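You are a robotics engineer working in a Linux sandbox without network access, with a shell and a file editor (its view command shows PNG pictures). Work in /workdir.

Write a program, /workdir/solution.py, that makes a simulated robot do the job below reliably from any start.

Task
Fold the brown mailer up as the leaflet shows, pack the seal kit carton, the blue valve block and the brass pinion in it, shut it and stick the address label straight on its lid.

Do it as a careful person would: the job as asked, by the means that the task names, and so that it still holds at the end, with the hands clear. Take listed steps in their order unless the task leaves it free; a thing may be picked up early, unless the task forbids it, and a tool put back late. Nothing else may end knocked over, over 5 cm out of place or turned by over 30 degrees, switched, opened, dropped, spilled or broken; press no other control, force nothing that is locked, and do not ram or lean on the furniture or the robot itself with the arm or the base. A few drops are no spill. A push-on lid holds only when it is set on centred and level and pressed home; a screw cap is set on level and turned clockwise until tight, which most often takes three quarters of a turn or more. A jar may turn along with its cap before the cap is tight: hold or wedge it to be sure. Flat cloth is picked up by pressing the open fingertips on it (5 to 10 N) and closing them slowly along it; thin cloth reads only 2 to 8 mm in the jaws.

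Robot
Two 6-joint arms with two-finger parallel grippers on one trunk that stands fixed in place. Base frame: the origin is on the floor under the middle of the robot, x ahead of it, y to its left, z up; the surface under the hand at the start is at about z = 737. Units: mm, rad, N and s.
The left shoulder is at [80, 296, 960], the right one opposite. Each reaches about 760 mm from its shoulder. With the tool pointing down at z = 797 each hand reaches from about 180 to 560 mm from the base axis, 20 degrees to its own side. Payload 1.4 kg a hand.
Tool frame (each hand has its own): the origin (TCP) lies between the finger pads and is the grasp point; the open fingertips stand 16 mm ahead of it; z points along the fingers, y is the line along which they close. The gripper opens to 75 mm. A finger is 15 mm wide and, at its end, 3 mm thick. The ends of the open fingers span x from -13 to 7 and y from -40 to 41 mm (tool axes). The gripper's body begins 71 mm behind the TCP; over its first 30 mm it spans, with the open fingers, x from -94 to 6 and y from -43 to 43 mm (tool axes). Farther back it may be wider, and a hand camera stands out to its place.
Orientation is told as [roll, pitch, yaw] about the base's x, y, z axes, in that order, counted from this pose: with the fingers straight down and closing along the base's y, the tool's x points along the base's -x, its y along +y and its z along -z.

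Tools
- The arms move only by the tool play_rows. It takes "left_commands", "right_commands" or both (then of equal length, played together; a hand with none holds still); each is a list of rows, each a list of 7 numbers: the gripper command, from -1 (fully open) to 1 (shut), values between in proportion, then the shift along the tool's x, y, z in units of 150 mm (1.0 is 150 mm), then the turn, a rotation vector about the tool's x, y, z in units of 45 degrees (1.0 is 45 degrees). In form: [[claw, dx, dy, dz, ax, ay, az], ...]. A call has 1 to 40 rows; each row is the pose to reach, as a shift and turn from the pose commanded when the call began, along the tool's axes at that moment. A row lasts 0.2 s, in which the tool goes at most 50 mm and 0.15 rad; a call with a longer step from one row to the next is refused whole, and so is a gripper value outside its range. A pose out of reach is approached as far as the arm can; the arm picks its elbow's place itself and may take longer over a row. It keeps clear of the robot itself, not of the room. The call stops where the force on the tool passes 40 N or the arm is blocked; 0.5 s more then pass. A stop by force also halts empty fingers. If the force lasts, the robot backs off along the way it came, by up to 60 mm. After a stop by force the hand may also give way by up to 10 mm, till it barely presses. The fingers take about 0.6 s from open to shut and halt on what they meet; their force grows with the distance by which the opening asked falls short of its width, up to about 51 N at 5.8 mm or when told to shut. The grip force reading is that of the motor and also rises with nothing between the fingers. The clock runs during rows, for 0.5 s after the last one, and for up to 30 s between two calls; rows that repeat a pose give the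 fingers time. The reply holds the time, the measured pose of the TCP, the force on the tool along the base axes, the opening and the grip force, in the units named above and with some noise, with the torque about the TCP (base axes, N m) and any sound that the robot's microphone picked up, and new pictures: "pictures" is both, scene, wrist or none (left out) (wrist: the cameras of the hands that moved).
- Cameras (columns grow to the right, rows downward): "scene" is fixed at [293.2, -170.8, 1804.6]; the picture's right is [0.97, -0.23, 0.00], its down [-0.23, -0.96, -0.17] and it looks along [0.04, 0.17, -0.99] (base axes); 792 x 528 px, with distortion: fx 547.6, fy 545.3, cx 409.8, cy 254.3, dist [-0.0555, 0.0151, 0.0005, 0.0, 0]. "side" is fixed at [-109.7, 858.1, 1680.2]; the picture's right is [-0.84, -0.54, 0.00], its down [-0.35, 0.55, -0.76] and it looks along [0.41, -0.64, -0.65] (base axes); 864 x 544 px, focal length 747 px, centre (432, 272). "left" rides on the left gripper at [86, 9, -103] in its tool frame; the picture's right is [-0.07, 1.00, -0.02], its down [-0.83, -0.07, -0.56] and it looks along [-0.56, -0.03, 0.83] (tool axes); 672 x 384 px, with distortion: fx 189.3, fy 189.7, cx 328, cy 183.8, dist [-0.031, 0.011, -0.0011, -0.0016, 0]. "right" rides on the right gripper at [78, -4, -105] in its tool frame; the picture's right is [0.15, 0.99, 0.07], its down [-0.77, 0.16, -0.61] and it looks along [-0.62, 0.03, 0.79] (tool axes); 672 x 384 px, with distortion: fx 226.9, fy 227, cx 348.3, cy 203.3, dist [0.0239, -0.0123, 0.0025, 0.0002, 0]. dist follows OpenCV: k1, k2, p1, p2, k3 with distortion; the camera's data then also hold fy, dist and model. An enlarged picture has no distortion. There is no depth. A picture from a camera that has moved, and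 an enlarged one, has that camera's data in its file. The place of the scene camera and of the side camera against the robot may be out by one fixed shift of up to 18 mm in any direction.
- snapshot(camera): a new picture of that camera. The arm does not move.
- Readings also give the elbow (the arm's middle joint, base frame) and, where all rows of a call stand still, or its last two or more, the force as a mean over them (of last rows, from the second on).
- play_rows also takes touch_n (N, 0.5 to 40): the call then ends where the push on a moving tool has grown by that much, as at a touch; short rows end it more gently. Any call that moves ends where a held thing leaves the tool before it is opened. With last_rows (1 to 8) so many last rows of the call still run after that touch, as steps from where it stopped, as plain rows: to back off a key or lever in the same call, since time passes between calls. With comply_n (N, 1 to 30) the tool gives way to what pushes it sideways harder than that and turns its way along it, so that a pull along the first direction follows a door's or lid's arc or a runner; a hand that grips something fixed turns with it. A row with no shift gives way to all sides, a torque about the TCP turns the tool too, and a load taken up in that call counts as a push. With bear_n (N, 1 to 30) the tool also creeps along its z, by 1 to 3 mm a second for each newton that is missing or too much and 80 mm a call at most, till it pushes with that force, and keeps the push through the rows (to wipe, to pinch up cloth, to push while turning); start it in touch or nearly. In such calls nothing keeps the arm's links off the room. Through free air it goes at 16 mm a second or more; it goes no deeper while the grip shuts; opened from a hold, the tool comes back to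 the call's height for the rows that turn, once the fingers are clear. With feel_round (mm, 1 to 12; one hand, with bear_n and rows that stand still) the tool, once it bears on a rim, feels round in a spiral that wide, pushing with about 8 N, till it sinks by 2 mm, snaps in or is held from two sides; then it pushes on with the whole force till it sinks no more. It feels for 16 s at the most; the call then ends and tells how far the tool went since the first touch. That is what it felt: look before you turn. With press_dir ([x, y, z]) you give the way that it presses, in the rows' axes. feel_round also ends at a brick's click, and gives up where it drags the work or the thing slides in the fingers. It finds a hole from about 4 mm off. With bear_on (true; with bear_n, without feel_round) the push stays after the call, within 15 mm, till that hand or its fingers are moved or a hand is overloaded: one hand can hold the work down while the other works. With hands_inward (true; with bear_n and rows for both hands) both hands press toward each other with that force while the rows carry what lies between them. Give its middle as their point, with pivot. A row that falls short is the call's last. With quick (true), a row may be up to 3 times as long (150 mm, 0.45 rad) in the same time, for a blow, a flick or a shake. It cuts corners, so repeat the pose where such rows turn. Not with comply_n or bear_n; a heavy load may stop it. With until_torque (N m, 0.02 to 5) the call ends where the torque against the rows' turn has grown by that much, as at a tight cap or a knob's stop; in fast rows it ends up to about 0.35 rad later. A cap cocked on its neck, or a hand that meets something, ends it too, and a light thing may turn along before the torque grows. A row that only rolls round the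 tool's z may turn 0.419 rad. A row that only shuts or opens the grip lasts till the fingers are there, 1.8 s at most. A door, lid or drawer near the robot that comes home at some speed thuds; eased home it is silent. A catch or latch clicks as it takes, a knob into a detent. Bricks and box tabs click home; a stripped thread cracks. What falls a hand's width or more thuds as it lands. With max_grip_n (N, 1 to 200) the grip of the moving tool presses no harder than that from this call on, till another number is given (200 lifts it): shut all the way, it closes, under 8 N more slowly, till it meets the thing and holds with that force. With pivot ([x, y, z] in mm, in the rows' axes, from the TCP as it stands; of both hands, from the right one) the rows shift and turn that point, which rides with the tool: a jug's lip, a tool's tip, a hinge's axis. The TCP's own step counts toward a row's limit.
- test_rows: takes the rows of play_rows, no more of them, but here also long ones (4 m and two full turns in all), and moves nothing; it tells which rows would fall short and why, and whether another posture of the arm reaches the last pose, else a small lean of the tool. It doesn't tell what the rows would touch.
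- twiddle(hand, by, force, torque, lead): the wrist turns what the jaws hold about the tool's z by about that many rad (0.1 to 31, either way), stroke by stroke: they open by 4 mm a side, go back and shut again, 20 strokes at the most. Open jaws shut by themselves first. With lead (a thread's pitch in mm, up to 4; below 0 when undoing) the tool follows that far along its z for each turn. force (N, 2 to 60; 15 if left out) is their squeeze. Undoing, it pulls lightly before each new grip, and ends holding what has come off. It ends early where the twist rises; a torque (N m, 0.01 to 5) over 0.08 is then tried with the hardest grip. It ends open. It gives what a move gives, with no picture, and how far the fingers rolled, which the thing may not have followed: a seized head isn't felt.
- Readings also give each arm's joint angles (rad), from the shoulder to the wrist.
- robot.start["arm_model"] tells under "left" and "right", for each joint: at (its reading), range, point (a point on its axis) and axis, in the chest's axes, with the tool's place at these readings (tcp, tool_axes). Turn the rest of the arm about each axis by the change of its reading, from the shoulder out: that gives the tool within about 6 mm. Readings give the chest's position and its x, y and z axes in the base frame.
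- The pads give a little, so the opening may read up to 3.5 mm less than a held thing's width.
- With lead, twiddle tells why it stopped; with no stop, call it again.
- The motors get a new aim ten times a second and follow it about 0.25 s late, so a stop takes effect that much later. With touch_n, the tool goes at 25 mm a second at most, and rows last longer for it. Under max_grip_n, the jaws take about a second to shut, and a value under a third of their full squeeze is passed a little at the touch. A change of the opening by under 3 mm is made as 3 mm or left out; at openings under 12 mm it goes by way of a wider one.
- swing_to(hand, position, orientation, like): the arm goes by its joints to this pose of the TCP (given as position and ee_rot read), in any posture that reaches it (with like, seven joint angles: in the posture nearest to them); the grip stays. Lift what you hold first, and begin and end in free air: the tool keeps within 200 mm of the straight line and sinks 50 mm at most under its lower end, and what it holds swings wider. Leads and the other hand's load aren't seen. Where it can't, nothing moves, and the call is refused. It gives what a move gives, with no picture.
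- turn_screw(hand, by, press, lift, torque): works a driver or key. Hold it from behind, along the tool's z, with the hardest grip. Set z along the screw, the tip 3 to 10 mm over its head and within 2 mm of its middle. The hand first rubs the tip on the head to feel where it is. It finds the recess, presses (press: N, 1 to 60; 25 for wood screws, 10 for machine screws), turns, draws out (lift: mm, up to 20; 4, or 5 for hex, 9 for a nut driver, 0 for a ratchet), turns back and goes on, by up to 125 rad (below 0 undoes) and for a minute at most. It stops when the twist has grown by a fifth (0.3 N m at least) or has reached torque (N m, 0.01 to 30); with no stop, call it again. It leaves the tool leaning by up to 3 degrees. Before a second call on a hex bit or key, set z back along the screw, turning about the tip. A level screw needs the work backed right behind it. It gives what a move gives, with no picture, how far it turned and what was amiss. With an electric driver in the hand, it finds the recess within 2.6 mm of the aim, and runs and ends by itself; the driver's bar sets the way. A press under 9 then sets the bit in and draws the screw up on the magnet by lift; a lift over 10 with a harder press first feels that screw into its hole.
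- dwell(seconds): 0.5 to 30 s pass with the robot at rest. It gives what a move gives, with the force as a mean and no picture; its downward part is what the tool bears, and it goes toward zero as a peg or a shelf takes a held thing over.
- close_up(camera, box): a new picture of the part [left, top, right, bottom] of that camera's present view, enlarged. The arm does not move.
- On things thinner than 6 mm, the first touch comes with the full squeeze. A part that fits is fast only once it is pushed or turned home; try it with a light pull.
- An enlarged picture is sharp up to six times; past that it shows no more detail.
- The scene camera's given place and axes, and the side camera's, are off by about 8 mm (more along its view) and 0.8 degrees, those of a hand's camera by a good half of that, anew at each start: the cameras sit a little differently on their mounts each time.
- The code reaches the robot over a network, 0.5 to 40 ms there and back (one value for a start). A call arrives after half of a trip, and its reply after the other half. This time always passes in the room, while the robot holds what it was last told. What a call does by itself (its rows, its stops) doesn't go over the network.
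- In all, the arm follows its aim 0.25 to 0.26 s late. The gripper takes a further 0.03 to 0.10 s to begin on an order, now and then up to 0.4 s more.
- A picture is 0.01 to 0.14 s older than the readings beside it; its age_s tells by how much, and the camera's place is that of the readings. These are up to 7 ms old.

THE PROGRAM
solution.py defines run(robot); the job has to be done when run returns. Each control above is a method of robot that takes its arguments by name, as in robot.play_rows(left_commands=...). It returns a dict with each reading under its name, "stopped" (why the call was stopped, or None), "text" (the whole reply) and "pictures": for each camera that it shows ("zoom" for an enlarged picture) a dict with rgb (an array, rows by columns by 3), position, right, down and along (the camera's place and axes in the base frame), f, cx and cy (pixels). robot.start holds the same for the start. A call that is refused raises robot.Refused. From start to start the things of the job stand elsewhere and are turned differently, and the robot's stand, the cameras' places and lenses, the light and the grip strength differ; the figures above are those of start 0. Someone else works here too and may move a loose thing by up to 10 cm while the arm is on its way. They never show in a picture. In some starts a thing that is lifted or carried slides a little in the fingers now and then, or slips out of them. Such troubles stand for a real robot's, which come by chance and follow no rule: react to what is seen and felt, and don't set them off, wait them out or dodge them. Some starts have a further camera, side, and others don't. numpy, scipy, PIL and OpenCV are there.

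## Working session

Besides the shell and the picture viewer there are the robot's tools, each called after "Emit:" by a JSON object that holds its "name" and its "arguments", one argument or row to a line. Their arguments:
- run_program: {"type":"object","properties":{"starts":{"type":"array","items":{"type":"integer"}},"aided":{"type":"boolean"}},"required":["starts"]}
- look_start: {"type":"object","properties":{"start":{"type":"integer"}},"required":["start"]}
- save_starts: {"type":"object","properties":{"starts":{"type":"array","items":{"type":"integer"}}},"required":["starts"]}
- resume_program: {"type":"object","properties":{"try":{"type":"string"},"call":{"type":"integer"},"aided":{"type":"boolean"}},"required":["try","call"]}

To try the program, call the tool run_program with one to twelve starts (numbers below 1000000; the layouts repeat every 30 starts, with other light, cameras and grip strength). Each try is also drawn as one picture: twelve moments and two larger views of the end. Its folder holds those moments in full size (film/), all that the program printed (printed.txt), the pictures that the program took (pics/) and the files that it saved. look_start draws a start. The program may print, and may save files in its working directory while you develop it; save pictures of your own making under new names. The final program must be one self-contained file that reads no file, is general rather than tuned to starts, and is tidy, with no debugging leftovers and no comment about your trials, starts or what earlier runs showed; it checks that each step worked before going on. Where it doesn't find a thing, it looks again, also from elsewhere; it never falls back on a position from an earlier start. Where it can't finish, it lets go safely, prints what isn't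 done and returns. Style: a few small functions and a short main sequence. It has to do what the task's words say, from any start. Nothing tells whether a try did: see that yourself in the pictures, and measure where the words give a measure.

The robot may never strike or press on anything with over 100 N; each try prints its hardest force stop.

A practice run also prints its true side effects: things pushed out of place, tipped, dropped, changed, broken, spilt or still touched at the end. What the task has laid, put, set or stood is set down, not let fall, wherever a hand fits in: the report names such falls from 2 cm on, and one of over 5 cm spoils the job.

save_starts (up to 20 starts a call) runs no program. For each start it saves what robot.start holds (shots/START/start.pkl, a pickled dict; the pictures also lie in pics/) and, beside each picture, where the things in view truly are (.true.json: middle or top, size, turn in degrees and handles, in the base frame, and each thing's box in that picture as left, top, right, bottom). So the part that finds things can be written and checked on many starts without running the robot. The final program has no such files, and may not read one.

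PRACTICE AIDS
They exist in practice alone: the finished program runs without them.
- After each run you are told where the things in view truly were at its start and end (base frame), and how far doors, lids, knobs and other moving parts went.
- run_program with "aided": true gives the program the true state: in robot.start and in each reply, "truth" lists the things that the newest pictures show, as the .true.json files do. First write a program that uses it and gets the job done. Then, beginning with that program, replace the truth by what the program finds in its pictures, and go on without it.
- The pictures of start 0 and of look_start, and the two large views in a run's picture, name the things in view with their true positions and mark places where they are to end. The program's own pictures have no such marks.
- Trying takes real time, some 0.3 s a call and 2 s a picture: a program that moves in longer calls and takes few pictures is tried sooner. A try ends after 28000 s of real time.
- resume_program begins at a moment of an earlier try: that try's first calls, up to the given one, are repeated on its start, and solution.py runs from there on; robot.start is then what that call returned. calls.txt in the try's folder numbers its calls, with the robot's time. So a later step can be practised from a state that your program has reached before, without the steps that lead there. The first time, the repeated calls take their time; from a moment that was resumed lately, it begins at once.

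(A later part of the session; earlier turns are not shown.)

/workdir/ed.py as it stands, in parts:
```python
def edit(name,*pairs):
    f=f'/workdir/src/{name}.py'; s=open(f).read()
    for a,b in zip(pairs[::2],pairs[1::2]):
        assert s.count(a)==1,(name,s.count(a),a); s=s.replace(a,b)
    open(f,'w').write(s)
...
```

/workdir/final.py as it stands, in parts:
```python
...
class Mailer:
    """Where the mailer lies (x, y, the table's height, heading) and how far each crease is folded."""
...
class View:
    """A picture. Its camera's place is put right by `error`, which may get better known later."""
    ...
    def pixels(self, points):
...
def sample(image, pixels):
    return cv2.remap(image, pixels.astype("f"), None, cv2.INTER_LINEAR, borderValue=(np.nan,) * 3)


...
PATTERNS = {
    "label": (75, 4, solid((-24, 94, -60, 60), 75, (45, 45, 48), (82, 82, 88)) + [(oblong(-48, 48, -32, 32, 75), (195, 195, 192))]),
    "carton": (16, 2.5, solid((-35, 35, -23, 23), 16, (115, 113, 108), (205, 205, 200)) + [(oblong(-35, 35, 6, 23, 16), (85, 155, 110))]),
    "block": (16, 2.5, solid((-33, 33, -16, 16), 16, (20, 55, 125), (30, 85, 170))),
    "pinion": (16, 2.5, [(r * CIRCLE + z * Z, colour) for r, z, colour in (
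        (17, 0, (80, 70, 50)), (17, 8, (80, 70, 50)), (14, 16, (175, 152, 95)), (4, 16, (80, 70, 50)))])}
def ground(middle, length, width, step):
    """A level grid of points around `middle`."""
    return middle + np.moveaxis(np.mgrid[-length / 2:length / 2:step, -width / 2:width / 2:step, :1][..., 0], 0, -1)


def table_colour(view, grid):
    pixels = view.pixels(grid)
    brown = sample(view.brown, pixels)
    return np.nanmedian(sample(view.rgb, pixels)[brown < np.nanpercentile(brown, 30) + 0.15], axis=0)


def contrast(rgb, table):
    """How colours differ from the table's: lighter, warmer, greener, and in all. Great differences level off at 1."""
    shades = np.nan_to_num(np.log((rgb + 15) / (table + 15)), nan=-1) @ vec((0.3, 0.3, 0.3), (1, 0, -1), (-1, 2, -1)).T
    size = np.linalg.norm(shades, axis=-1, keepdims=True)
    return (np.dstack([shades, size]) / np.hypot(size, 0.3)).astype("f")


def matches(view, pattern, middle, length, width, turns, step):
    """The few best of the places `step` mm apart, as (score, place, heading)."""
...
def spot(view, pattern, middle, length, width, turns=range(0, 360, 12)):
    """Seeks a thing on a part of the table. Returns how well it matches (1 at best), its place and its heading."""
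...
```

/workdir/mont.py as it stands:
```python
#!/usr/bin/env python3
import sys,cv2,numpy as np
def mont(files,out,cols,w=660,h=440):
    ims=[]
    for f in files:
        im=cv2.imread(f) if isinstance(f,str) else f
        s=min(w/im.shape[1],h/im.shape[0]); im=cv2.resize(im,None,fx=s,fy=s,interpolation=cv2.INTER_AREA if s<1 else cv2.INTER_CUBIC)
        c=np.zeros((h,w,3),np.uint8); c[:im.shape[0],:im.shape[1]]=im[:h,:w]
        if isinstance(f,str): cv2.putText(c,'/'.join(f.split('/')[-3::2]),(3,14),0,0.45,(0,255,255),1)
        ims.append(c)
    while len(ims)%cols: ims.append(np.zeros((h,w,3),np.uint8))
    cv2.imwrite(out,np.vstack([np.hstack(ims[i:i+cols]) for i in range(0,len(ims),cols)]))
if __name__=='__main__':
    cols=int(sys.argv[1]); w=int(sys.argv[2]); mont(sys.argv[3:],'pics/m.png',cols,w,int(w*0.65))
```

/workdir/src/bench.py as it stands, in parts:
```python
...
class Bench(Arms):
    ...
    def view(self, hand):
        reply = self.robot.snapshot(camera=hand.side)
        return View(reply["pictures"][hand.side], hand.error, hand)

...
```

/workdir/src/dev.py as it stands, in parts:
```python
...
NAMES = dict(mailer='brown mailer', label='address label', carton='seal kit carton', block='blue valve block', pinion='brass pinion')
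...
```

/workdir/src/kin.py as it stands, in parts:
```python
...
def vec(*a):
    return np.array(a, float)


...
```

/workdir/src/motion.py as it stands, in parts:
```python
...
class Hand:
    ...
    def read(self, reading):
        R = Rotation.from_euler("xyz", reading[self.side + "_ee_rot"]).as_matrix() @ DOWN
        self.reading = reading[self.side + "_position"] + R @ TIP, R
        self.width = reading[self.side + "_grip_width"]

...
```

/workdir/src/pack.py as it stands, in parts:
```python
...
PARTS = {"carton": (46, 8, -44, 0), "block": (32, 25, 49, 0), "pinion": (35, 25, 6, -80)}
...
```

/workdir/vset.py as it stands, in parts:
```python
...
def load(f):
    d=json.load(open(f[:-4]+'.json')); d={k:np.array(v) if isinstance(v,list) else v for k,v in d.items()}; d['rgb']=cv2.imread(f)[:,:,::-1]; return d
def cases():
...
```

```bash
cd /workdir && cat src/vision.py
```

```text
# ---------------------------------------------------------------- seeing

ARM_SPREAD = vec(1, 1, 1, 3, 3, 3, 10, 5, 3, 0.8, 0.8, 4, 4, 4, 0.3, 0.3, 0.3)
SCENE_SPREAD = vec(25, 25, 15, 0.6, 0.6, 0.6)


class View:
    """A picture. Its camera's place is put right by `error`, which may get better known later."""

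    def __init__(self, picture, error, hand=None):
        self.data, self.error, self.hand, self.reading = picture, error, hand, hand and hand.reading
        self.rgb = cv2.GaussianBlur(picture["rgb"].astype("f"), (0, 0), 0.8)
        self.light = self.rgb.mean(2)
        self.brown = (self.rgb[..., 0] - self.rgb[..., 2]) / (self.light + 20)

    def camera(self):
        eye, axes = self.data["position"], np.column_stack([self.data[k] for k in ("right", "down", "along")])
        if not self.hand:
            return eye + self.error[:3], spin(self.error[3:]) @ axes
        (p0, R0), (p, R) = self.reading, self.hand.true(*self.reading)
        return p + R @ ((eye - p0) @ R0 + self.error[11:14]), R @ spin(self.error[14:]) @ R0.T @ axes

    def pixels(self, points):
        (eye, axes), lens = self.camera(), self.data
        d = (points - eye) @ axes
        x, y = np.moveaxis(d[..., :2] / np.maximum(d[..., 2:], 1), -1, 0).clip(-9, 9)
        r, (k1, k2, p1, p2, k3) = np.minimum(x * x + y * y, 6), lens.get("dist", np.zeros(5))
        bulge = 1 + r * (k1 + r * (k2 + r * k3))
        return np.stack([lens["cx"] + lens["f"] * (x * bulge + 2 * p1 * x * y + p2 * (r + 2 * x * x)),
                         lens["cy"] + lens.get("fy", lens["f"]) * (y * bulge + p1 * (r + 2 * y * y) + 2 * p2 * x * y)], -1)


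def sample(image, pixels):
    return cv2.remap(image, pixels.astype("f"), None, cv2.INTER_LINEAR, borderValue=(np.nan,) * 3)


def match_edges(view, thing, reach):
    """Pairs the thing's silhouette with the edges that the picture shows within `reach` pixels of it.
    Returns a function of the thing's corners that tells by how many pixels each pair misses."""
    faces = thing.faces()
    weights, skin, along, out = silhouette(faces, view.camera()[0], thing.thickness)
    points = weights @ np.vstack([c for c, _ in faces]) + skin
    here, ahead, outside = view.pixels(np.array([points, points + along, points + out]))
    normal = unit((ahead - here)[:, ::-1] * (1, -1) + 1e-9)
    normal *= np.sign((normal * (outside - here)).sum(1))[:, None]
    offsets = np.arange(-reach - 3, reach + 3.1, 0.5)
    lines = here[:, None] + offsets[:, None] * normal[:, None]
    step = np.nan_to_num(thing.edges(sample(view.brown, lines), sample(view.light, lines)))
    found = step.max(1) > 0.07
    goal = (here * normal).sum(1) + offsets[6:-6][step.argmax(1)]
    return lambda corners: ((view.pixels(weights @ corners + skin) * normal).sum(1) - goal)[found]


def match_fingertips(views):
    """The same for a hand's open fingertips: they are what stays dark in all of its pictures."""
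    view, light = views[0], np.max([v.light for v in views], axis=0)

    def tips(back=0):
        p, R = view.hand.true(*view.reading)
        return view.pixels(p + np.array([(6, 39, -back), (6, -39, -back)]) @ R.T)

    seen = []
    for tip, root in zip(tips(), tips(20)):
        near = tip + np.moveaxis(np.mgrid[-22:22:0.25, -22:22:0.25], 0, -1)
        patch = sample(light, near)
        dark = near[patch < np.percentile(patch, (3, 50)).mean()]
        ahead = dark @ unit(tip - root)
        seen.append(dark[ahead > ahead.max() - 2].mean(0))
    return lambda corners: np.tile((tips() - seen).ravel(), 100)


def align(views, thing, unknowns, reach=24, also=()):
    """Tunes the unknowns, given as (array, spread), until the thing's silhouette fits the pictures.
    Returns how many points of it lie on an edge in the end."""
    spread = np.concatenate([np.broadcast_to(s, len(a)) for a, s in unknowns])
    start = np.concatenate([a for a, _ in unknowns])

    def misses(change):
        values = iter(start + change * spread)
        for array, _ in unknowns:
            array[:] = [next(values) for _ in array]
        corners = np.vstack([c for c, _ in thing.faces()])
        return np.concatenate([pair(corners) for pair in pairs])

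    change, nudges = np.zeros(len(start)), np.eye(len(start))
    for width in np.geomspace(reach, 3, 7).round():
        pairs = [match_edges(view, thing, width) for view in views] + list(also)
        miss = misses(change)
        slope = np.column_stack([misses(change + 0.01 * nudge) - miss for nudge in nudges]) / 0.01
        step = 0 * change
        for _ in range(6):
            weighted = slope.T / (1 + ((miss + slope @ step) * 4 / width) ** 2) / (10 * width)
            step = -np.linalg.solve(weighted @ slope + nudges, weighted @ miss + change)
        change += step
        miss = misses(change)
    return (abs(miss) < 1.5).sum()


def rough_shift(views, box):
    """By how much the mailer has to be shifted to have the most card inside its outline and the least outside."""
    (points, out), shifts = rim(box), ground(0 * X, 160, 160, 5).reshape(-1, 1, 3)
    card = [[sample(view.brown, view.pixels(points + shifts + k * out)) for k in (-24, -8, 8, 24)] for view in views]
    return shifts[np.nansum(np.einsum("vksp,k->svp", card, (1, 1, -1, -1)), axis=(1, 2)).argmax(), 0]


def solid(outline, height, sides, top):
    return [(oblong(*outline, height * k), colour) for k, colour in ((0, sides), (0.5, sides), (1, top))]


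# How the things look on a table that is GREY: height, mm for each pixel, and coloured faces.
GREY, CARD = vec(150, 150, 150), vec(190, 155, 110)
CIRCLE = np.array([toward(X, Y, a) for a in range(0, 360, 20)])
PATTERNS = {
    "label": (75, 4, solid((-24, 94, -60, 60), 75, (45, 45, 48), (82, 82, 88)) + [(oblong(-48, 48, -32, 32, 75), (195, 195, 192))]),
    "carton": (16, 2.5, solid((-35, 35, -23, 23), 16, (115, 113, 108), (205, 205, 200)) + [(oblong(-35, 35, 6, 23, 16), (85, 155, 110))]),
    "block": (16, 2.5, solid((-33, 33, -16, 16), 16, (20, 55, 125), (30, 85, 170))),
    "pinion": (16, 2.5, [(r * CIRCLE + z * Z, colour) for r, z, colour in (
        (17, 0, (80, 70, 50)), (17, 8, (80, 70, 50)), (14, 16, (175, 152, 95)), (4, 16, (80, 70, 50)))])}


def ground(middle, length, width, step):
    """A level grid of points around `middle`."""
    return middle + np.moveaxis(np.mgrid[-length / 2:length / 2:step, -width / 2:width / 2:step, :1][..., 0], 0, -1)


def table_colour(view, grid):
    pixels = view.pixels(grid)
    brown = sample(view.brown, pixels)
    return np.nanmedian(sample(view.rgb, pixels)[brown < np.nanpercentile(brown, 30) + 0.15], axis=0)


def contrast(rgb, table):
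    """How colours differ from the table's: lighter, warmer, greener, and in all. Great differences level off at 1."""
    shades = np.nan_to_num(np.log((rgb + 15) / (table + 15)), nan=-1) @ vec((0.3, 0.3, 0.3), (1, 0, -1), (-1, 2, -1)).T
    size = np.linalg.norm(shades, axis=-1, keepdims=True)
    return (np.dstack([shades, size]) / np.hypot(size, 0.3)).astype("f")


def matches(view, pattern, middle, length, width, turns, step):
    """The few best of the places `step` mm apart, as (score, place, heading)."""
    (height, coarse, faces), eye = pattern, view.camera()[0] - middle
    r = int((max(np.linalg.norm(corners[:, :2], axis=1).max() for corners, _ in faces) + 6 * coarse) / step)
    grid = ground(middle + height * Z, length + 2 * r * step, width + 2 * r * step, step)
    seen, best, headings = contrast(sample(view.rgb, view.pixels(grid)), table_colour(view, grid[::2, ::2])), -np.inf, 0
    for angle in turns:
        drawn = np.tile(GREY, (2 * r + 1, 2 * r + 1, 1))
        for corners, colour in faces:
            rays = corners @ spin(angle * Z).T - eye
            outline = (eye + rays * (height - eye[2]) / rays[:, 2:])[:, 1::-1] / step + r
            cv2.fillPoly(drawn, [np.int32(outline * 16)], tuple(colour), shift=4)
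        ideal = contrast(drawn, GREY)
        near = ndimage.distance_transform_edt(ideal[..., 3] == 0) * step < 5.5 * coarse
        score = (2 * cv2.matchTemplate(seen, ideal, cv2.TM_CCORR)
                 - cv2.matchTemplate((seen ** 2).sum(2), near.astype("f"), cv2.TM_CCORR)) / (ideal ** 2).sum()
        best, headings = np.maximum(score, best), np.where(score > best, angle, headings)
    peaks = best == ndimage.maximum_filter(best, r)
    return sorted(zip(best[peaks], grid[r:-r, r:-r][peaks] - height * Z, headings[peaks]), key=lambda f: -f[0])[:12]


def spot(view, pattern, middle, length, width, turns=range(0, 360, 12)):
    """Seeks a thing on a part of the table. Returns how well it matches (1 at best), its place and its heading."""
    step = pattern[1]
    found = [matches(view, pattern, place, 6 * step, 6 * step, heading + np.arange(-8, 9, 2), step / 2.5)[0]
             for _, place, heading in matches(view, pattern, middle, length, width, turns, step)]
    score, place, heading = max(found, key=lambda f: f[0])
    return score, place, (heading + 180) % 360 - 180
```

```bash
cd /workdir && ls runs/094_start110/pics | head -80; cat src/bench.py
```

```text
000_left.json
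000_left.png
000_right.json
000_right.png
000_scene.json
000_scene.png
000_side.json
000_side.png
003_scene.json
003_scene.png
006_left.json
006_left.png
008_left.json
008_left.png
011_left.json
011_left.png
013_left.json
013_left.png
015_left.json
015_left.png
017_left.json
017_left.png
022_right.json
022_right.png
024_right.json
024_right.png
026_right.json
026_right.png
029_right.json
029_right.png
031_right.json
031_right.png
033_right.json
033_right.png
035_zoom.json
035_zoom.png
036_scene.json
036_scene.png
037_zoom.json
037_zoom.png
043_zoom.json
043_zoom.png
047_scene.json
047_scene.png
050_left.json
050_left.png
052_left.json
052_left.png
055_left.json
055_left.png
057_left.json
057_left.png
059_left.json
059_left.png
061_left.json
061_left.png
066_right.json
066_right.png
069_right.json
069_right.png
071_right.json
071_right.png
073_right.json
073_right.png
075_right.json
075_right.png
077_right.json
077_right.png
080_right.json
080_right.png
082_zoom.json
082_zoom.png
083_scene.json
083_scene.png
084_zoom.json
084_zoom.png
090_zoom.json
090_zoom.png
094_scene.json
094_scene.png


# ---------------------------------------------------------------- the work bench

TABLE = ground(vec(500, 50, 0), 900, 1500, 5)
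BESIDE = vec(-40, 230, 160), leaning(30, 12)  # a pose beside the mailer, out of the scene camera's way


class Bench(Arms):
    """The arms together with the cameras and with what is known of the things."""

    def __init__(self, robot):
        super().__init__(robot)
        self.box, self.label, self.parts, self.plan = Mailer(380, 0, 740, 0), Label(0, 0, 0, 0), {}, {}
        self.scene_error, self.blocks, self.free_top, self.busy = np.zeros(6), BODY, None, "left"

    def view(self, hand):
        reply = self.robot.snapshot(camera=hand.side)
        return View(reply["pictures"][hand.side], hand.error, hand)

    def overview(self, middle=None, radius=None):
        """The scene camera's picture: all of it, or enlarged around a place."""
        if middle is None:
            return View(self.robot.snapshot(camera="scene")["pictures"]["scene"], self.scene_error)
        whole = View(self.robot.start["pictures"]["scene"], self.scene_error)
        ring = whole.pixels(middle + radius * CIRCLE)
        part = np.clip([ring.min(0), ring.max(0)], 0, whole.light.shape[::-1]).astype(int)
        return View(self.robot.close_up(camera="scene", box=part.ravel().tolist())["pictures"]["zoom"], self.scene_error)

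    def locate(self):
        """Sees where the mailer has got to and how its creases stand. Returns the picture."""
        for span, share in (0, 0.55), (300, 0.55), (600, 0.42):
            box = deepcopy(self.box)
            if span:
                self.park()
                turns = box.pose[3] + np.arange(-60, 61, 12)
                box.pose[:] = np.append(*spot(self.overview(), box.pattern(), box.pose[:3], span, span, turns)[1:])
            view = self.overview(box(60, 0, 0), 340)
            keep(self, view)  #DEV
            count = align([view], box, [(box.pose, (20, 20, 0, 6))] + [(angle, 8) for angle in box.fold.values() if angle % 90])
            located(self, view, count / len(silhouette(box.faces(), view.camera()[0], 0)[0]), box)  #DEV
            if count > share * len(silhouette(box.faces(), view.camera()[0], 0)[0]):
                self.box = box
                return view
        raise Failed("the mailer is not to be seen as it should be")

    def check_folds(self):
        """Sees to it that no card shows any more where the folded panels lay."""
        view, points = self.locate(), self.box(ground(100 * X, 480, 520, 5).reshape(-1, 3))
        brown = sample(view.brown, view.pixels(points)[None])[0]
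        card = [covered(self.box.faces(), view.camera()[0], points + 8 * way) for way in CIRCLE[::3]]
        bare = covered(Mailer(*self.box.pose).faces(), self.box(1e4 * Z), points) & ~np.any(card, 0) & (self.inland(points) > 10)
        limit = (np.nanpercentile(brown[np.all(card, 0)], 75) + np.nanmedian(brown[~np.any(card, 0)])) / 2
        log('  stray', 25 * (brown[bare] > limit).sum())  #DEV
        self.expect(25 * (brown[bare] > limit).sum() < 1500, "a flap has not stayed folded")

    def pale(self, field):
        """The points of a field over the shut lid where no brown card shows."""
        view = self.overview(self.box(0, 0, 75), 200)
        brown = sample(view.brown, view.pixels(self.box(field)))
        return field[ndimage.binary_opening(brown < np.percentile(brown, 85) - 0.25, iterations=3)]

    def free_end(self, hand):
        """How far the label, which slopes down over the lid, stands out of the fingers, and how far to their left."""
        tips, slope = self.box.local(hand.at), spin(39 * Y)
        patch = (self.pale(tips + ground(59 * X, 68, 150, 1) @ slope.T) - tips) @ slope
        self.expect(len(patch) > 300, "the label is not in the fingers")
        log('  free end', len(patch), patch[:, 0].max().round(), patch[:, 1].mean().round(1))  #DEV
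        return patch[:, 0].max(), patch[:, 1].mean()

    def inland(self, points):
        """How far points are from the table's edge and from whatever stands on it for good."""
        return ndimage.map_coordinates(self.free_top, np.moveaxis(points - TABLE[0, 0], -1, 0)[:2] / 5, order=1, cval=-99)

    def easiest(self, hand, choices, path, enough=12, blocks=None):
        """Returns the first choice whose path(choice) leaves the hand enough room, or else the best one; and that room."""
        rooms = []
        for choice in choices:
            rooms.append(hand.room_along(path(choice), blocks or self.blocks))
            if rooms[-1] > enough:
                break
        return choices[np.argmax(rooms)], max(rooms)

    def work(self, hand, *waypoints, **options):
        """Plays waypoints given in the mailer's axes. If the other hand holds it down, that one braces against the push."""
        steps, other = {hand: hand.steps(self.box.placed(hand.sign, *w) for w in waypoints)}, self.other(hand)
        self.busy = hand.side
        if other.push[2] < -5:
            steps[other] = [(other.p, other.R, other.gap, other.push * Z - 0.65 * force * LEVEL) for *_, force in steps[hand]]
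        self.play(steps, **options)

    def other(self, hand):
        return self.right if hand is self.left else self.left

    def above(self, hand, p):
        """A place over p that is higher than the things on the table, and easier to reach."""
        return p + max(0, self.box.pose[2] + 130 - p[2]) * (Z + (vec(330, 300 * hand.sign, 0) - p) * LEVEL / 700)

    def travel(self, hand, p, R):
        start, end = self.above(hand, hand.p), self.above(hand, p)
        if start[2] > hand.p[2] + 5:
            self.go(hand, to(start))
        self.swing(hand, end, R)
        if end[2] > p[2] + 5:
            self.go(hand, to(p))

    def reach(self, hand, p, R):
        self.travel(hand, *self.box.placed(hand.sign, p, R)[:2])

    def where(self, hand):
        return self.box.local(hand.at) * (1, hand.sign, 1)

    def meets(self, hand):
        """Whether something stands against the hand's push."""
        return hand.force @ unit(hand.push) > 1.6

    def clicks(self):
        return self.heard.count("click")

    def holds(self, hand, least, most):
        return least < hand.width < most

    def pinches(self, hand, least, most, what):
        self.expect(self.holds(hand, least, most), f"the fingers are {hand.width:.0f} mm apart on {what}")
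        hand.pinching = True

    def park(self, *hands):
        for hand in hands or self.hands:
            if not hand.parked:
                self.travel(hand, *hand.rest)

    def withdraw(self, hand):
        """Lets go of whatever the hand has, a part only after setting it down, and backs out."""
        if hand.gap == 0 and hand.width > 20:
            with suppress(Failed):
                self.go(hand, to(hand.at * LEVEL + (self.box.pose[2] + 3) * Z), touch_n=10)
        with suppress(Failed):
            self.go(hand, to(hand.at, hand.axes), to(gap=min(hand.width + 14, 75), wait=0.6), to(hand.at - 45 * hand.axes[:, 2], speed=60))
        with suppress(Failed):
            self.go(hand, to(self.above(hand, hand.p) + 10 * hand.sign * Y), max_grip_n=200)

    def retreat(self):
        """Takes both hands away, the one that holds the work last."""
        for hand in sorted(self.hands, key=lambda hand: hand.side != self.busy):
            if not hand.parked:
                self.withdraw(hand)
        self.park()

    def expect(self, condition, complaint):
        if not condition:
            raise Failed(complaint)


class Rehearsal(Bench):
    """Goes through a step in thought only, and notes the hands' poses from where the mailer lies at first."""

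    def __init__(self, bench, box):
        super().__init__(bench.robot)
        self.box, self.origin, self.label, self.blocks, self.poses = deepcopy(box), box(0, 0, 0), bench.label, bench.blocks, {}
        for hand, real in zip(self.hands, bench.hands):
            hand.error, hand.p, hand.R = real.error, *box.placed(hand.sign, *BESIDE)[:2]

    def play(self, steps, **options):
        for hand in steps:
            for hand.p, hand.R, hand.gap, hand.push in steps[hand]:
                hand.reading = hand.aim_for(hand.p, hand.R, 0 * X)
                for p, R in (hand.p, hand.R), hand.aim_for(hand.p, hand.R, hand.push):
                    roughly = hand.sign, *p // 12, *R.ravel() // 0.15, hand.gap // 15
                    self.poses[roughly] = hand.sign, p - self.origin, R, hand.gap

    def swing(self, hand, p, R):
        self.play({hand: [(p, R, hand.gap, 0 * X)]})

    def meets(self, hand):
        return True

    def clicks(self):
        return 2

    def free_end(self, hand):
        return 78, 0

    def holds(self, hand, least, most):
        return True

    def expect(self, condition, complaint):
        pass
```

```bash
cd /workdir && ls runs/094_start110/pics | grep -v json | sed -n 40,70p | tr '\n' ' '; R=runs/094_start110/pics; ./mont.py 2 792 $R/036_scene.png $R/037_zoom.png $R/083_scene.png $R/000_scene.png
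```

```text
094_scene.png 097_left.png 099_left.png 102_left.png 104_left.png 106_left.png 108_left.png 113_right.png 115_right.png 118_right.png 120_right.png 122_right.png 124_right.png 127_zoom.png 128_scene.png 129_zoom.png 130_scene.png 131_scene.png 132_scene.png 133_scene.png 138_left.png 149_scene.png 153_left.png 164_scene.png 165_zoom.png 183_zoom.png 201_zoom.png 205_left.png 210_left.png 214_left.png 218_left.png 
```

View /workdir/pics/m.png

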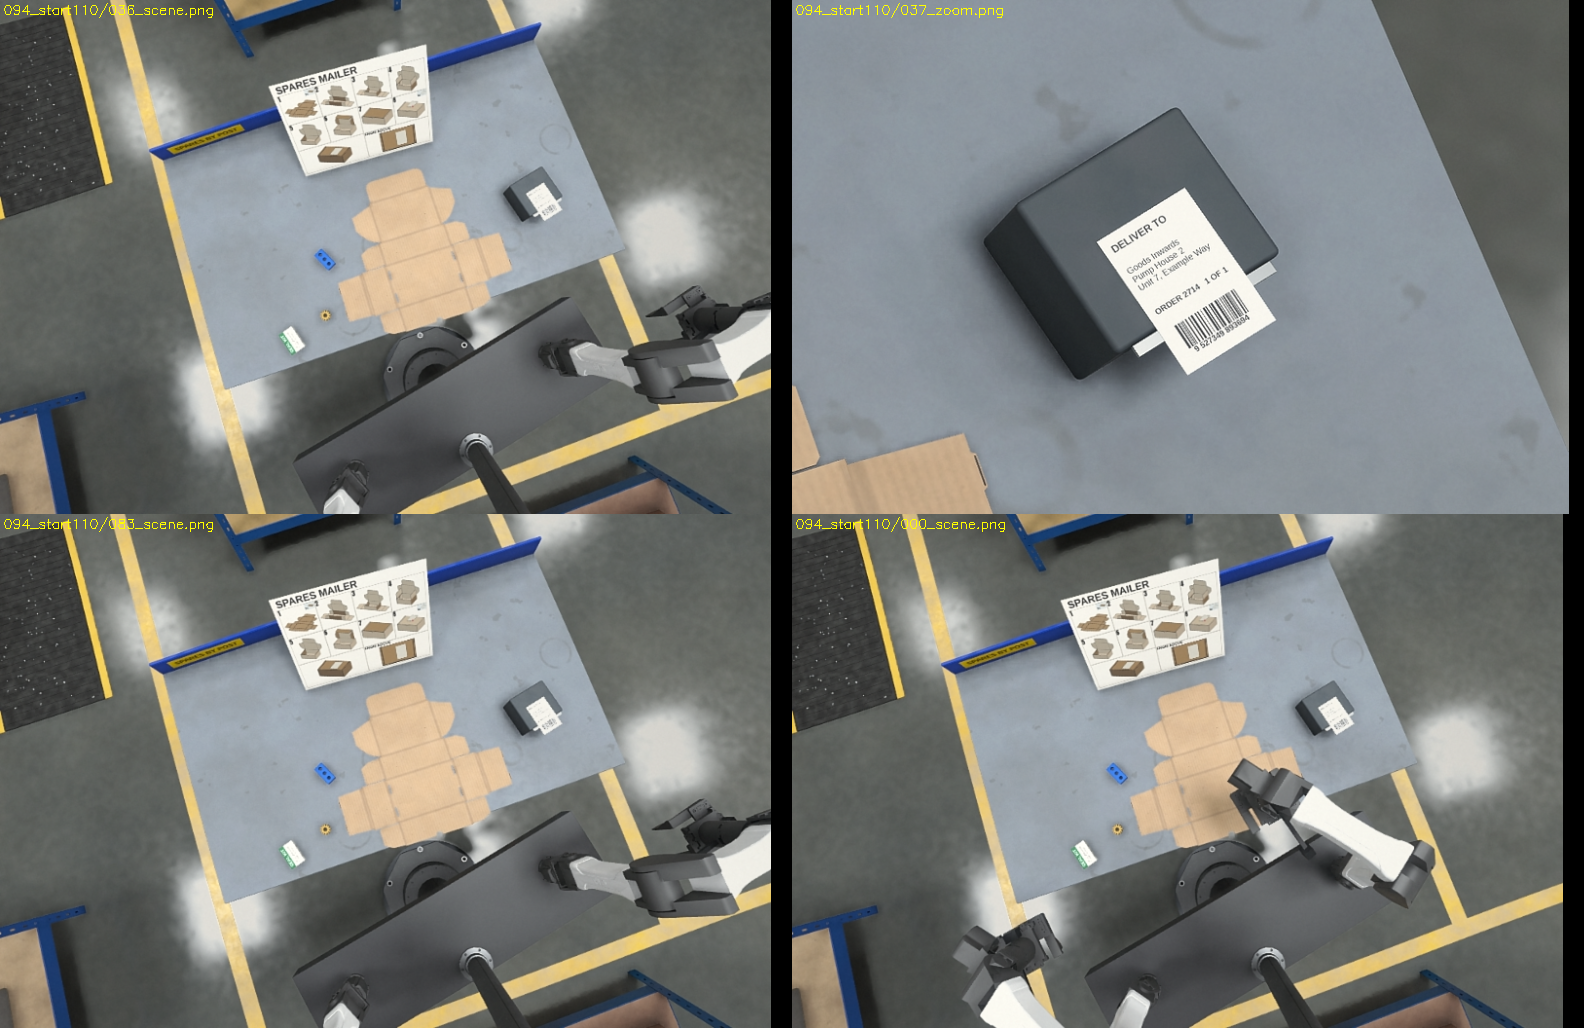

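```bash
cd /workdir && cat vset.py t3.py t4.py; cat runs/094_start110/pics/036_scene.json | head -c 700
```

```text
import json,sys,glob,pickle,os
exec(open('/workdir/solution.py').read())
def load(f):
    d=json.load(open(f[:-4]+'.json')); d={k:np.array(v) if isinstance(v,list) else v for k,v in d.items()}; d['rgb']=cv2.imread(f)[:,:,::-1]; return d
def cases():
    seen=set()
    for d in sorted(glob.glob('/workdir/runs/0[789]*')+glob.glob('/workdir/runs/1*'))[::-1]:
        n=int(d.split('start')[1]); fs=sorted(glob.glob(d+'/pics/00[1-9]_scene.png'))
        if n in seen or not fs or not os.path.exists(d+'/ck_survey.pkl'): continue
        T=pickle.loads(zlib.decompress(open(d+'/ck_survey.pkl','rb').read()))['truth']
        if not T: continue
        seen.add(n); yield n,fs[0],T
    for d in glob.glob('/workdir/shots/*'):
        n=int(d.split('/')[-1])
        if n not in seen: yield n,d+'/pics/000_scene.png',{t['name']:t for t in json.load(open(d+'/pics/000_scene.true.json'))['things']}
exec(open('vset.py').read())
import warnings; warnings.simplefilter('ignore')
S=pickle.load(open('shifts.pkl','rb')); out={}
k=int(sys.argv[1])
for j,(n,f,T) in enumerate(cases()):
    if j%2!=k or n not in S: continue
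    v=View(load(f),S[n]); z=T['brown mailer']['centre'][2]-1.5
    for name in sys.argv[2:] or PATTERNS:
        t=T.get(NAMES[name]); pattern=PATTERNS.get(name) or Mailer(0,0,z,0).pattern(); step=pattern[1]
        if not t: continue
        found=[matches(v, pattern, place, 6 * step, 6 * step, heading + np.arange(-8, 9, 2), step / 2.5)[0] for _, place, heading in matches(v, pattern, vec(430,80,z),800,1420, range(0,360,12), step)]
        d=np.array([np.linalg.norm(f_[1][:2]-t['centre'][:2]) for f_ in found]); s=np.array([f_[0] for f_ in found])
        out[n,name]=[(s*(d<25)).max()],[(s*(d>25)).max()],found[(s*(d>25)).argmax()][1],'runs' in f,t['centre'],d.argmin()
pickle.dump(out,open(f'/tmp/o{k}.pkl','wb'))
import pickle,numpy as np
np.set_printoptions(precision=2,suppress=True,linewidth=200)
o={**pickle.load(open('/tmp/o0.pkl','rb')),**pickle.load(open('/tmp/o1.pkl','rb'))}
for name in sorted({k[1] for k in o}):
  for m in 0,:
    r=[(v[0][m],v[1][m],k[0],v[3]) for k,v in o.items() if k[1]==name]; a=np.array(r)
    print(name,m,'true(parked)',np.sort(a[a[:,3]>0,0])[:5],'true pct',np.percentile(a[:,0],[15,25,50]),'false',np.sort(a[:,1])[::-1][[0,1,2,3,5,10,40]],[int(x[2]) for x in r if x[3] and x[0]<x[1]+.1])
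print([(k,int(v[5])) for k,v in o.items() if v[3] and v[5]>0])
{"position": [383.7, 4.7, 1904.6], "right": [-0.5191, -0.8547, 0.0], "down": [-0.8479, 0.515, -0.1263], "along": [0.1079, -0.0656, -0.992], "f": 389.8, "cx": 401.2, "cy": 266.5, "fy": 390.2, "dist": [-0.0554, 0.0297, -0.0011, 0.0005, 0], "model": "radial", "age_s": 0.078}
```

```bash
cd /workdir && cat > t8.py <<'E'
exec(open('vset.py').read())
import warnings; warnings.simplefilter('ignore')
v=View(load('runs/094_start110/pics/036_scene.png'),vec(-3.2,4.6,-16.6,-0.1,-0.2,0.3)); z=742.5
pattern=PATTERNS['label']; step=4
r=int((111.5+24)/4)
print(table_colour(v,ground(vec(455,80,z+75),650+2*r*4,1420+2*r*4,8)), table_colour(v,ground(vec(455,0,z),300,700,8)))
for s,place,heading in matches(v, pattern, vec(455,80,z),650,1420, range(0,360,12), step):
    print(round(s,2),place,heading, matches(v, pattern, place, 6 * step, 6 * step, heading + np.arange(-8, 9, 2), step / 2.5)[0])
for a in range(-24,100,12): print(a, matches(v,pattern,vec(425,-538,z),60,60,[a],4)[0])
E
python3 t8.py
```

```text
[133.8 140.1 143.5] [160.  169.  175.9]
0.3 [ 434.  -530.   742.5] 72 (np.float32(0.5421914), array([ 430. , -542. ,  742.5]), np.int64(64))
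0.2 [ 186.  -178.   742.5] 132 (np.float32(0.07015312), array([ 191.6, -167.6,  742.5]), np.int64(124))
0.15 [ 462.  -390.   742.5] 264 (np.float32(0.17489177), array([ 472.4, -400.4,  742.5]), np.int64(256))
0.09 [ 258.  -486.   742.5] 180 (np.float32(0.110056736), array([ 258.8, -490. ,  742.5]), np.int64(180))
0.08 [ 226.  -342.   742.5] 168 (np.float32(0.0025859028), array([ 214. , -354. ,  742.5]), np.int64(176))
0.07 [ 562.  -478.   742.5] 192 (np.float32(0.27990097), array([ 556.4, -490. ,  742.5]), np.int64(200))
0.04 [430.  302.  742.5] 180 (np.float32(0.10944958), array([434. , 304.4, 742.5]), np.int64(172))
0.01 [574.  602.  742.5] 36 (np.float32(-0.100814305), array([584.4, 612.4, 742.5]), np.int64(40))
-0.02 [ 778.  -534.   742.5] 0 (np.float32(0.19249569), array([ 788.4, -523.6,  742.5]), np.int64(-8))
-0.04 [322.  646.  742.5] 132 (np.float32(-0.2385932), array([310. , 656.4, 742.5]), np.int64(124))
-0.05 [ 342.  -630.   742.5] 264 (np.float32(0.112929605), array([ 330. , -642. ,  742.5]), np.int64(256))
-0.05 [330.  402.  742.5] 264 (np.float32(0.11261175), array([318. , 390. , 742.5]), np.int64(256))
-24 (np.float32(0.55425584), array([ 419. , -524. ,  742.5]), np.int64(-24))
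-12 (np.float32(0.6760271), array([ 419. , -528. ,  742.5]), np.int64(-12))
0 (np.float32(0.77567816), array([ 419. , -532. ,  742.5]), np.int64(0))
12 (np.float32(0.74494535), array([ 419. , -536. ,  742.5]), np.int64(12))
24 (np.float32(0.669322), array([ 423. , -536. ,  742.5]), np.int64(24))
36 (np.float32(0.6244318), array([ 423. , -536. ,  742.5]), np.int64(36))
48 (np.float32(0.5861826), array([ 423. , -540. ,  742.5]), np.int64(48))
60 (np.float32(0.5669139), array([ 427. , -540. ,  742.5]), np.int64(60))
72 (np.float32(0.5213421), array([ 431. , -548. ,  742.5]), np.int64(72))
84 (np.float32(0.4641554), array([ 435. , -548. ,  742.5]), np.int64(84))
96 (np.float32(0.4003126), array([ 443. , -552. ,  742.5]), np.int64(96))
```

```bash
cd /workdir && cp -r src old/src_094 && cat ed.py && grep -n "spot(\|table_colour(" src/*.py && cat > t8.py <<'E'
import sys
exec(open('vset.py').read())
import warnings,time; warnings.simplefilter('ignore')
S=pickle.load(open('shifts.pkl','rb')); out={}
k=int(sys.argv[1]); t0=time.time()
for j,(n,f,T) in enumerate(cases()):
    if j%2!=k or 'runs' not in f: continue
    if n not in S:
        p=os.path.dirname(f)+'/../ck_setup.pkl'
        if not os.path.exists(p): continue
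        S[n]=pickle.loads(zlib.decompress(open(p,'rb').read()))['rest']['scene_error']
    v=View(load(f),S[n]); z=T['brown mailer']['centre'][2]-1.5
    for name in sys.argv[3:]:
        t=T.get(NAMES[name]); pattern=PATTERNS.get(name) or Mailer(0,0,z,0).pattern()
        if not t: continue
        depth = 760 if name in PARTS else 650
        s,p,h=spot(v,pattern,vec(780-depth/2,80,z),depth,1420)
        dh=(h-t['yaw']+90)%360-180 if name in('label','mailer') else (h-t['yaw']+90)%180-90
        out[n,name]=s,np.linalg.norm(p[:2]-t['centre'][:2]),0 if name=='pinion' else dh
pickle.dump(out,open(f'/tmp/{sys.argv[2]}{k}.pkl','wb')); print(time.time()-t0,len(out))
E
cat > t9.py <<'E'
import pickle,sys,numpy as np
np.set_printoptions(precision=2,suppress=True,linewidth=200)
for tag in sys.argv[1:]:
  o={**pickle.load(open(f'/tmp/{tag}0.pkl','rb')),**pickle.load(open(f'/tmp/{tag}1.pkl','rb'))}
  for name in sorted({k[1] for k in o}):
    r=[(k[0],*v) for k,v in o.items() if k[1]==name]; a=np.array(r)
    print(tag,name,len(a),'low',np.sort(a[:,1])[:5],'bad',[(x[0],round(float(x[1]),2),round(x[2]),round(x[3])) for x in r if x[2]>22 or abs(x[3])>12])
E
export OMP_NUM_THREADS=1 OPENBLAS_NUM_THREADS=1; (python3 t8.py 0 a label mailer carton block pinion & python3 t8.py 1 a label mailer carton block pinion; wait); python3 t9.py a
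```

```text
def edit(name,*pairs):
    f=f'/workdir/src/{name}.py'; s=open(f).read()
    for a,b in zip(pairs[::2],pairs[1::2]):
        assert s.count(a)==1,(name,s.count(a),a); s=s.replace(a,b)
    open(f,'w').write(s)
def redef(name,*defs):
    """replace top-level functions/classes or methods by name"""
    import re
    f=f'/workdir/src/{name}.py'; s=open(f).read()
    for d in defs:
        d=d.strip('\n'); ind=re.match(' *',d)[0]; head=re.match(r' *(def|class) \w+',d)[0]
        m=re.search('^'+head+r'[(:].*\n(('+ind+r' +.*)?\n)*',s,re.M); assert m,head
        tail=m[0][len(m[0].rstrip('\n')):]; s=s[:m.start()]+d+tail+s[m.end():]
    open(f,'w').write(s)
src/bench.py:37:                box.pose[:] = np.append(*spot(self.overview(), box.pattern(), box.pose[:3], span, span, turns)[1:])
src/find.py:15:    found = [spot(bench.overview(), *wanted)]
src/find.py:19:            found.append(spot(bench.view(hand), *wanted))
src/find.py:56:    rgb, colour, (x, y, _) = sample(view.rgb, view.pixels(grid)), table_colour(view, grid), np.moveaxis(grid / 500, -1, 0)
src/label.py:43:    table = table_colour(view, ground(label.pose[:3] - 75 * Z, 400, 400, 10))
src/pack.py:42:    score, now, turn = spot(view, PATTERNS[name], place, 40, 40)
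src/vision.py:128:def table_colour(view, grid):
src/vision.py:146:    seen, best, headings = contrast(sample(view.rgb, view.pixels(grid)), table_colour(view, grid[::2, ::2])), -np.inf, 0
src/vision.py:162:def spot(view, pattern, middle, length, width, turns=range(0, 360, 12)):
239.30695867538452 175
247.39293885231018 180
a block 71 low [0.63 0.67 0.69 0.69 0.7 ] bad []
a carton 71 low [0.46 0.51 0.54 0.58 0.59] bad []
a label 71 low [0.6  0.62 0.63 0.64 0.66] bad [(97, 0.6, 10, 16), (92, 0.66, 9, 23), (15, 0.64, 5, 21), (2, 0.63, 4, 23)]
a mailer 71 low [0.62 0.64 0.66 0.67 0.69] bad []
a pinion 71 low [0.4  0.47 0.5  0.52 0.52] bad []
```

```bash
cd /workdir && python3 - <<'E'
exec(open('/workdir/ed.py').read())
edit('vision','''    seen, best, headings = contrast(sample(view.rgb, view.pixels(grid)), table_colour(view, grid[::2, ::2])), -np.inf, 0
''','''    table = table_colour(view, ground(middle, min(length, 150) + 2 * r * step, min(width, 750) + 2 * r * step, 2 * step))
    seen, best, headings = contrast(sample(view.rgb, view.pixels(grid)), table), -np.inf, 0
''','''    found = [matches(view, pattern, place, 6 * step, 6 * step, heading + np.arange(-8, 9, 2), step / 2.5)[0]
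             for _, place, heading in matches(view, pattern, middle, length, width, turns, step)]
''','''    found = matches(view, pattern, middle, length, width, turns, step)
    found = [matches(view, pattern, place, 8 * step, 8 * step, turns, step)[0] for _, place, _ in found]
    found = [matches(view, pattern, place, 6 * step, 6 * step, heading + np.arange(-8, 9, 2), step / 2.5)[0] for _, place, heading in found]
''','table = table_colour(view, ground(middle, min','table = table_colour(view, ground(middle + height * Z, min')
E
./mk; export OMP_NUM_THREADS=1 OPENBLAS_NUM_THREADS=1; (python3 t8.py 0 b label mailer carton block pinion & python3 t8.py 1 b label mailer carton block pinion; wait); python3 t9.py b
```

```text
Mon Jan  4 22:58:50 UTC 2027
304.66583490371704 175
318.6488080024719 180
b block 71 low [0.63 0.67 0.69 0.7  0.71] bad []
b carton 71 low [0.46 0.51 0.54 0.58 0.6 ] bad []
b label 71 low [0.62 0.66 0.69 0.69 0.69] bad []
b mailer 71 low [0.62 0.64 0.67 0.67 0.69] bad []
b pinion 71 low [0.15 0.18 0.2  0.47 0.5 ] bad [(38, 0.18, 669, 0), (8, 0.2, 674, 0), (68, 0.15, 666, 0)]
```

```bash
cd /workdir && cat > t10.py <<'E'
exec(open('vset.py').read())
import warnings; warnings.simplefilter('ignore')
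S=pickle.load(open('shifts.pkl','rb'))
for n,f,T in cases():
    if n not in (8,38,68): continue
    v=View(load(f),S[n]); z=T['brown mailer']['centre'][2]-1.5; pattern=PATTERNS['pinion']; step=2.5
    c=np.array(T['brass pinion']['centre']); c[2]=z; print(n,f,c, table_colour(v,ground(c,100,100,5)), table_colour(v,ground(vec(400,80,z),210,810,5)),table_colour(v,ground(vec(400,80,z),810,1480,5)))
    print([(round(float(s),2),p[:2]) for s,p,h in matches(v,pattern,vec(400,80,z),760,1420,[0],step)])
    print(matches(v,pattern,c,30,30,[0],step)[0],matches(v,pattern,c,30,30,[0],1)[0])
    if n==8: cv2.imwrite('pics/m.png',cv2.imread(f))
E
python3 t10.py
```

```text
38 /workdir/runs/086_start38/pics/003_scene.png [258.  573.  739.5] [150.9 153.6 167.2] [162.1 165.1 180.7] [148.8 152.1 166.4]
[(0.23, array([517.5, -40. ])), (0.21, array([632.5, 675. ])), (0.2, array([340., 545.])), (0.2, array([362.5, 615. ])), (0.19, array([702.5, 552.5])), (0.19, array([330. , 592.5])), (0.18, array([425. , 667.5])), (0.18, array([237.5, 707.5])), (0.18, array([202.5, 650. ])), (0.18, array([232.5, 505. ])), (0.18, array([380. , 517.5])), (0.18, array([372.5, 567.5]))]
(np.float32(0.57106316), array([250.5, 578. , 739.5]), np.int64(0)) (np.float32(0.5017882), array([252. , 576. , 739.5]), np.int64(0))
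68 /workdir/runs/078_start68/pics/003_scene.png [258.  573.  739.5] [147.6 141.3 140.4] [164.9 158.6 158.2] [147.9 142.1 141.6]
[(0.24, array([515. , -37.5])), (0.22, array([ 712.5, -197.5])), (0.21, array([492.5,  15. ])), (0.2, array([632.5, 665. ])), (0.2, array([697.5, 542.5])), (0.19, array([230., 490.])), (0.19, array([ 777.5, -285. ])), (0.19, array([170., 695.])), (0.19, array([632.5,  70. ])), (0.19, array([685. , 372.5])), (0.18, array([602.5, 627.5])), (0.18, array([227.5, 727.5]))]
(np.float32(0.6251111), array([258. , 570.5, 739.5]), np.int64(0)) (np.float32(0.54365027), array([257. , 570. , 739.5]), np.int64(0))
8 /workdir/runs/070_start8/pics/003_scene.png [258.  573.  739.5] [141.2 136.2 145.4] [154.6 149.6 160.8] [137.8 133.6 143.5]
[(0.29, array([515., -50.])), (0.24, array([497.5,   2.5])), (0.22, array([332.5, 547.5])), (0.22, array([232.5, 495. ])), (0.21, array([367.5, 782.5])), (0.21, array([345., 660.])), (0.21, array([272.5, 677.5])), (0.2, array([460. , 447.5])), (0.2, array([375., 615.])), (0.2, array([335. , 592.5])), (0.2, array([195., 665.])), (0.2, array([295. , 507.5]))]
(np.float32(0.48085445), array([260.5, 580.5, 739.5]), np.int64(0)) (np.float32(0.36495268), array([260. , 578. , 739.5]), np.int64(0))
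```

View /workdir/pics/m.png

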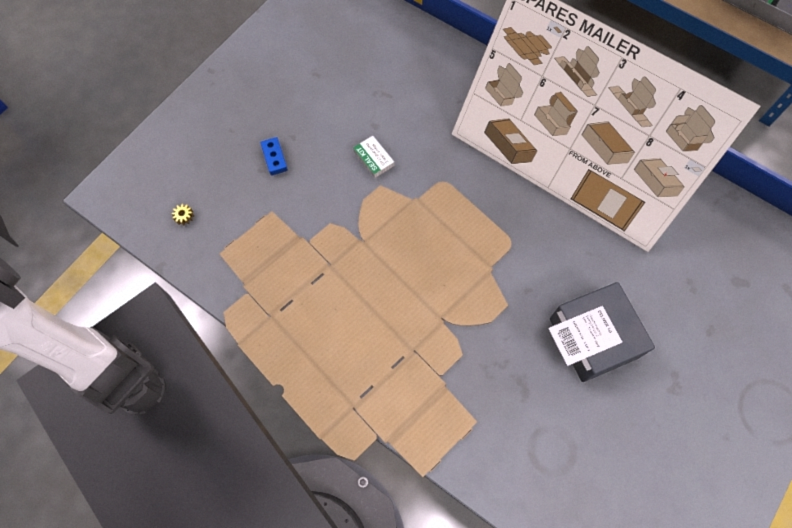

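```bash
cd /workdir && python3 - <<'E'
exec(open('/workdir/ed.py').read())
edit('vision','def matches(view, pattern, middle, length, width, turns, step):','def matches(view, pattern, middle, length, width, turns, step, shade=1):',
'''"""The few best of the places `step` mm apart, as (score, place, heading)."""''','''"""The few best of the places `step` mm apart, as (score, place, heading), where the table is `shade` times as light as in the middle."""''',
'table = table_colour(view, ground(middle + height','table = shade * table_colour(view, ground(middle + height',
'key=lambda f: -f[0])[:12]','key=lambda f: -f[0])[:6]',
'    found = matches(view, pattern, middle, length, width, turns, step)\n','    found = [each for shade in (0.89, 1, 1.1) for each in matches(view, pattern, middle, length, width, turns, step, shade)]\n')
E
./mk; export OMP_NUM_THREADS=1 OPENBLAS_NUM_THREADS=1; (python3 t8.py 0 b label carton pinion & python3 t8.py 1 b label carton pinion; wait); python3 t9.py b
```

```text
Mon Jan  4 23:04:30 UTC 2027
446.28922963142395 105
456.8980498313904 108
b carton 71 low [0.46 0.51 0.54 0.58 0.6 ] bad []
b label 71 low [0.62 0.66 0.69 0.69 0.69] bad []
b pinion 71 low [0.39 0.47 0.5  0.52 0.52] bad []
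```

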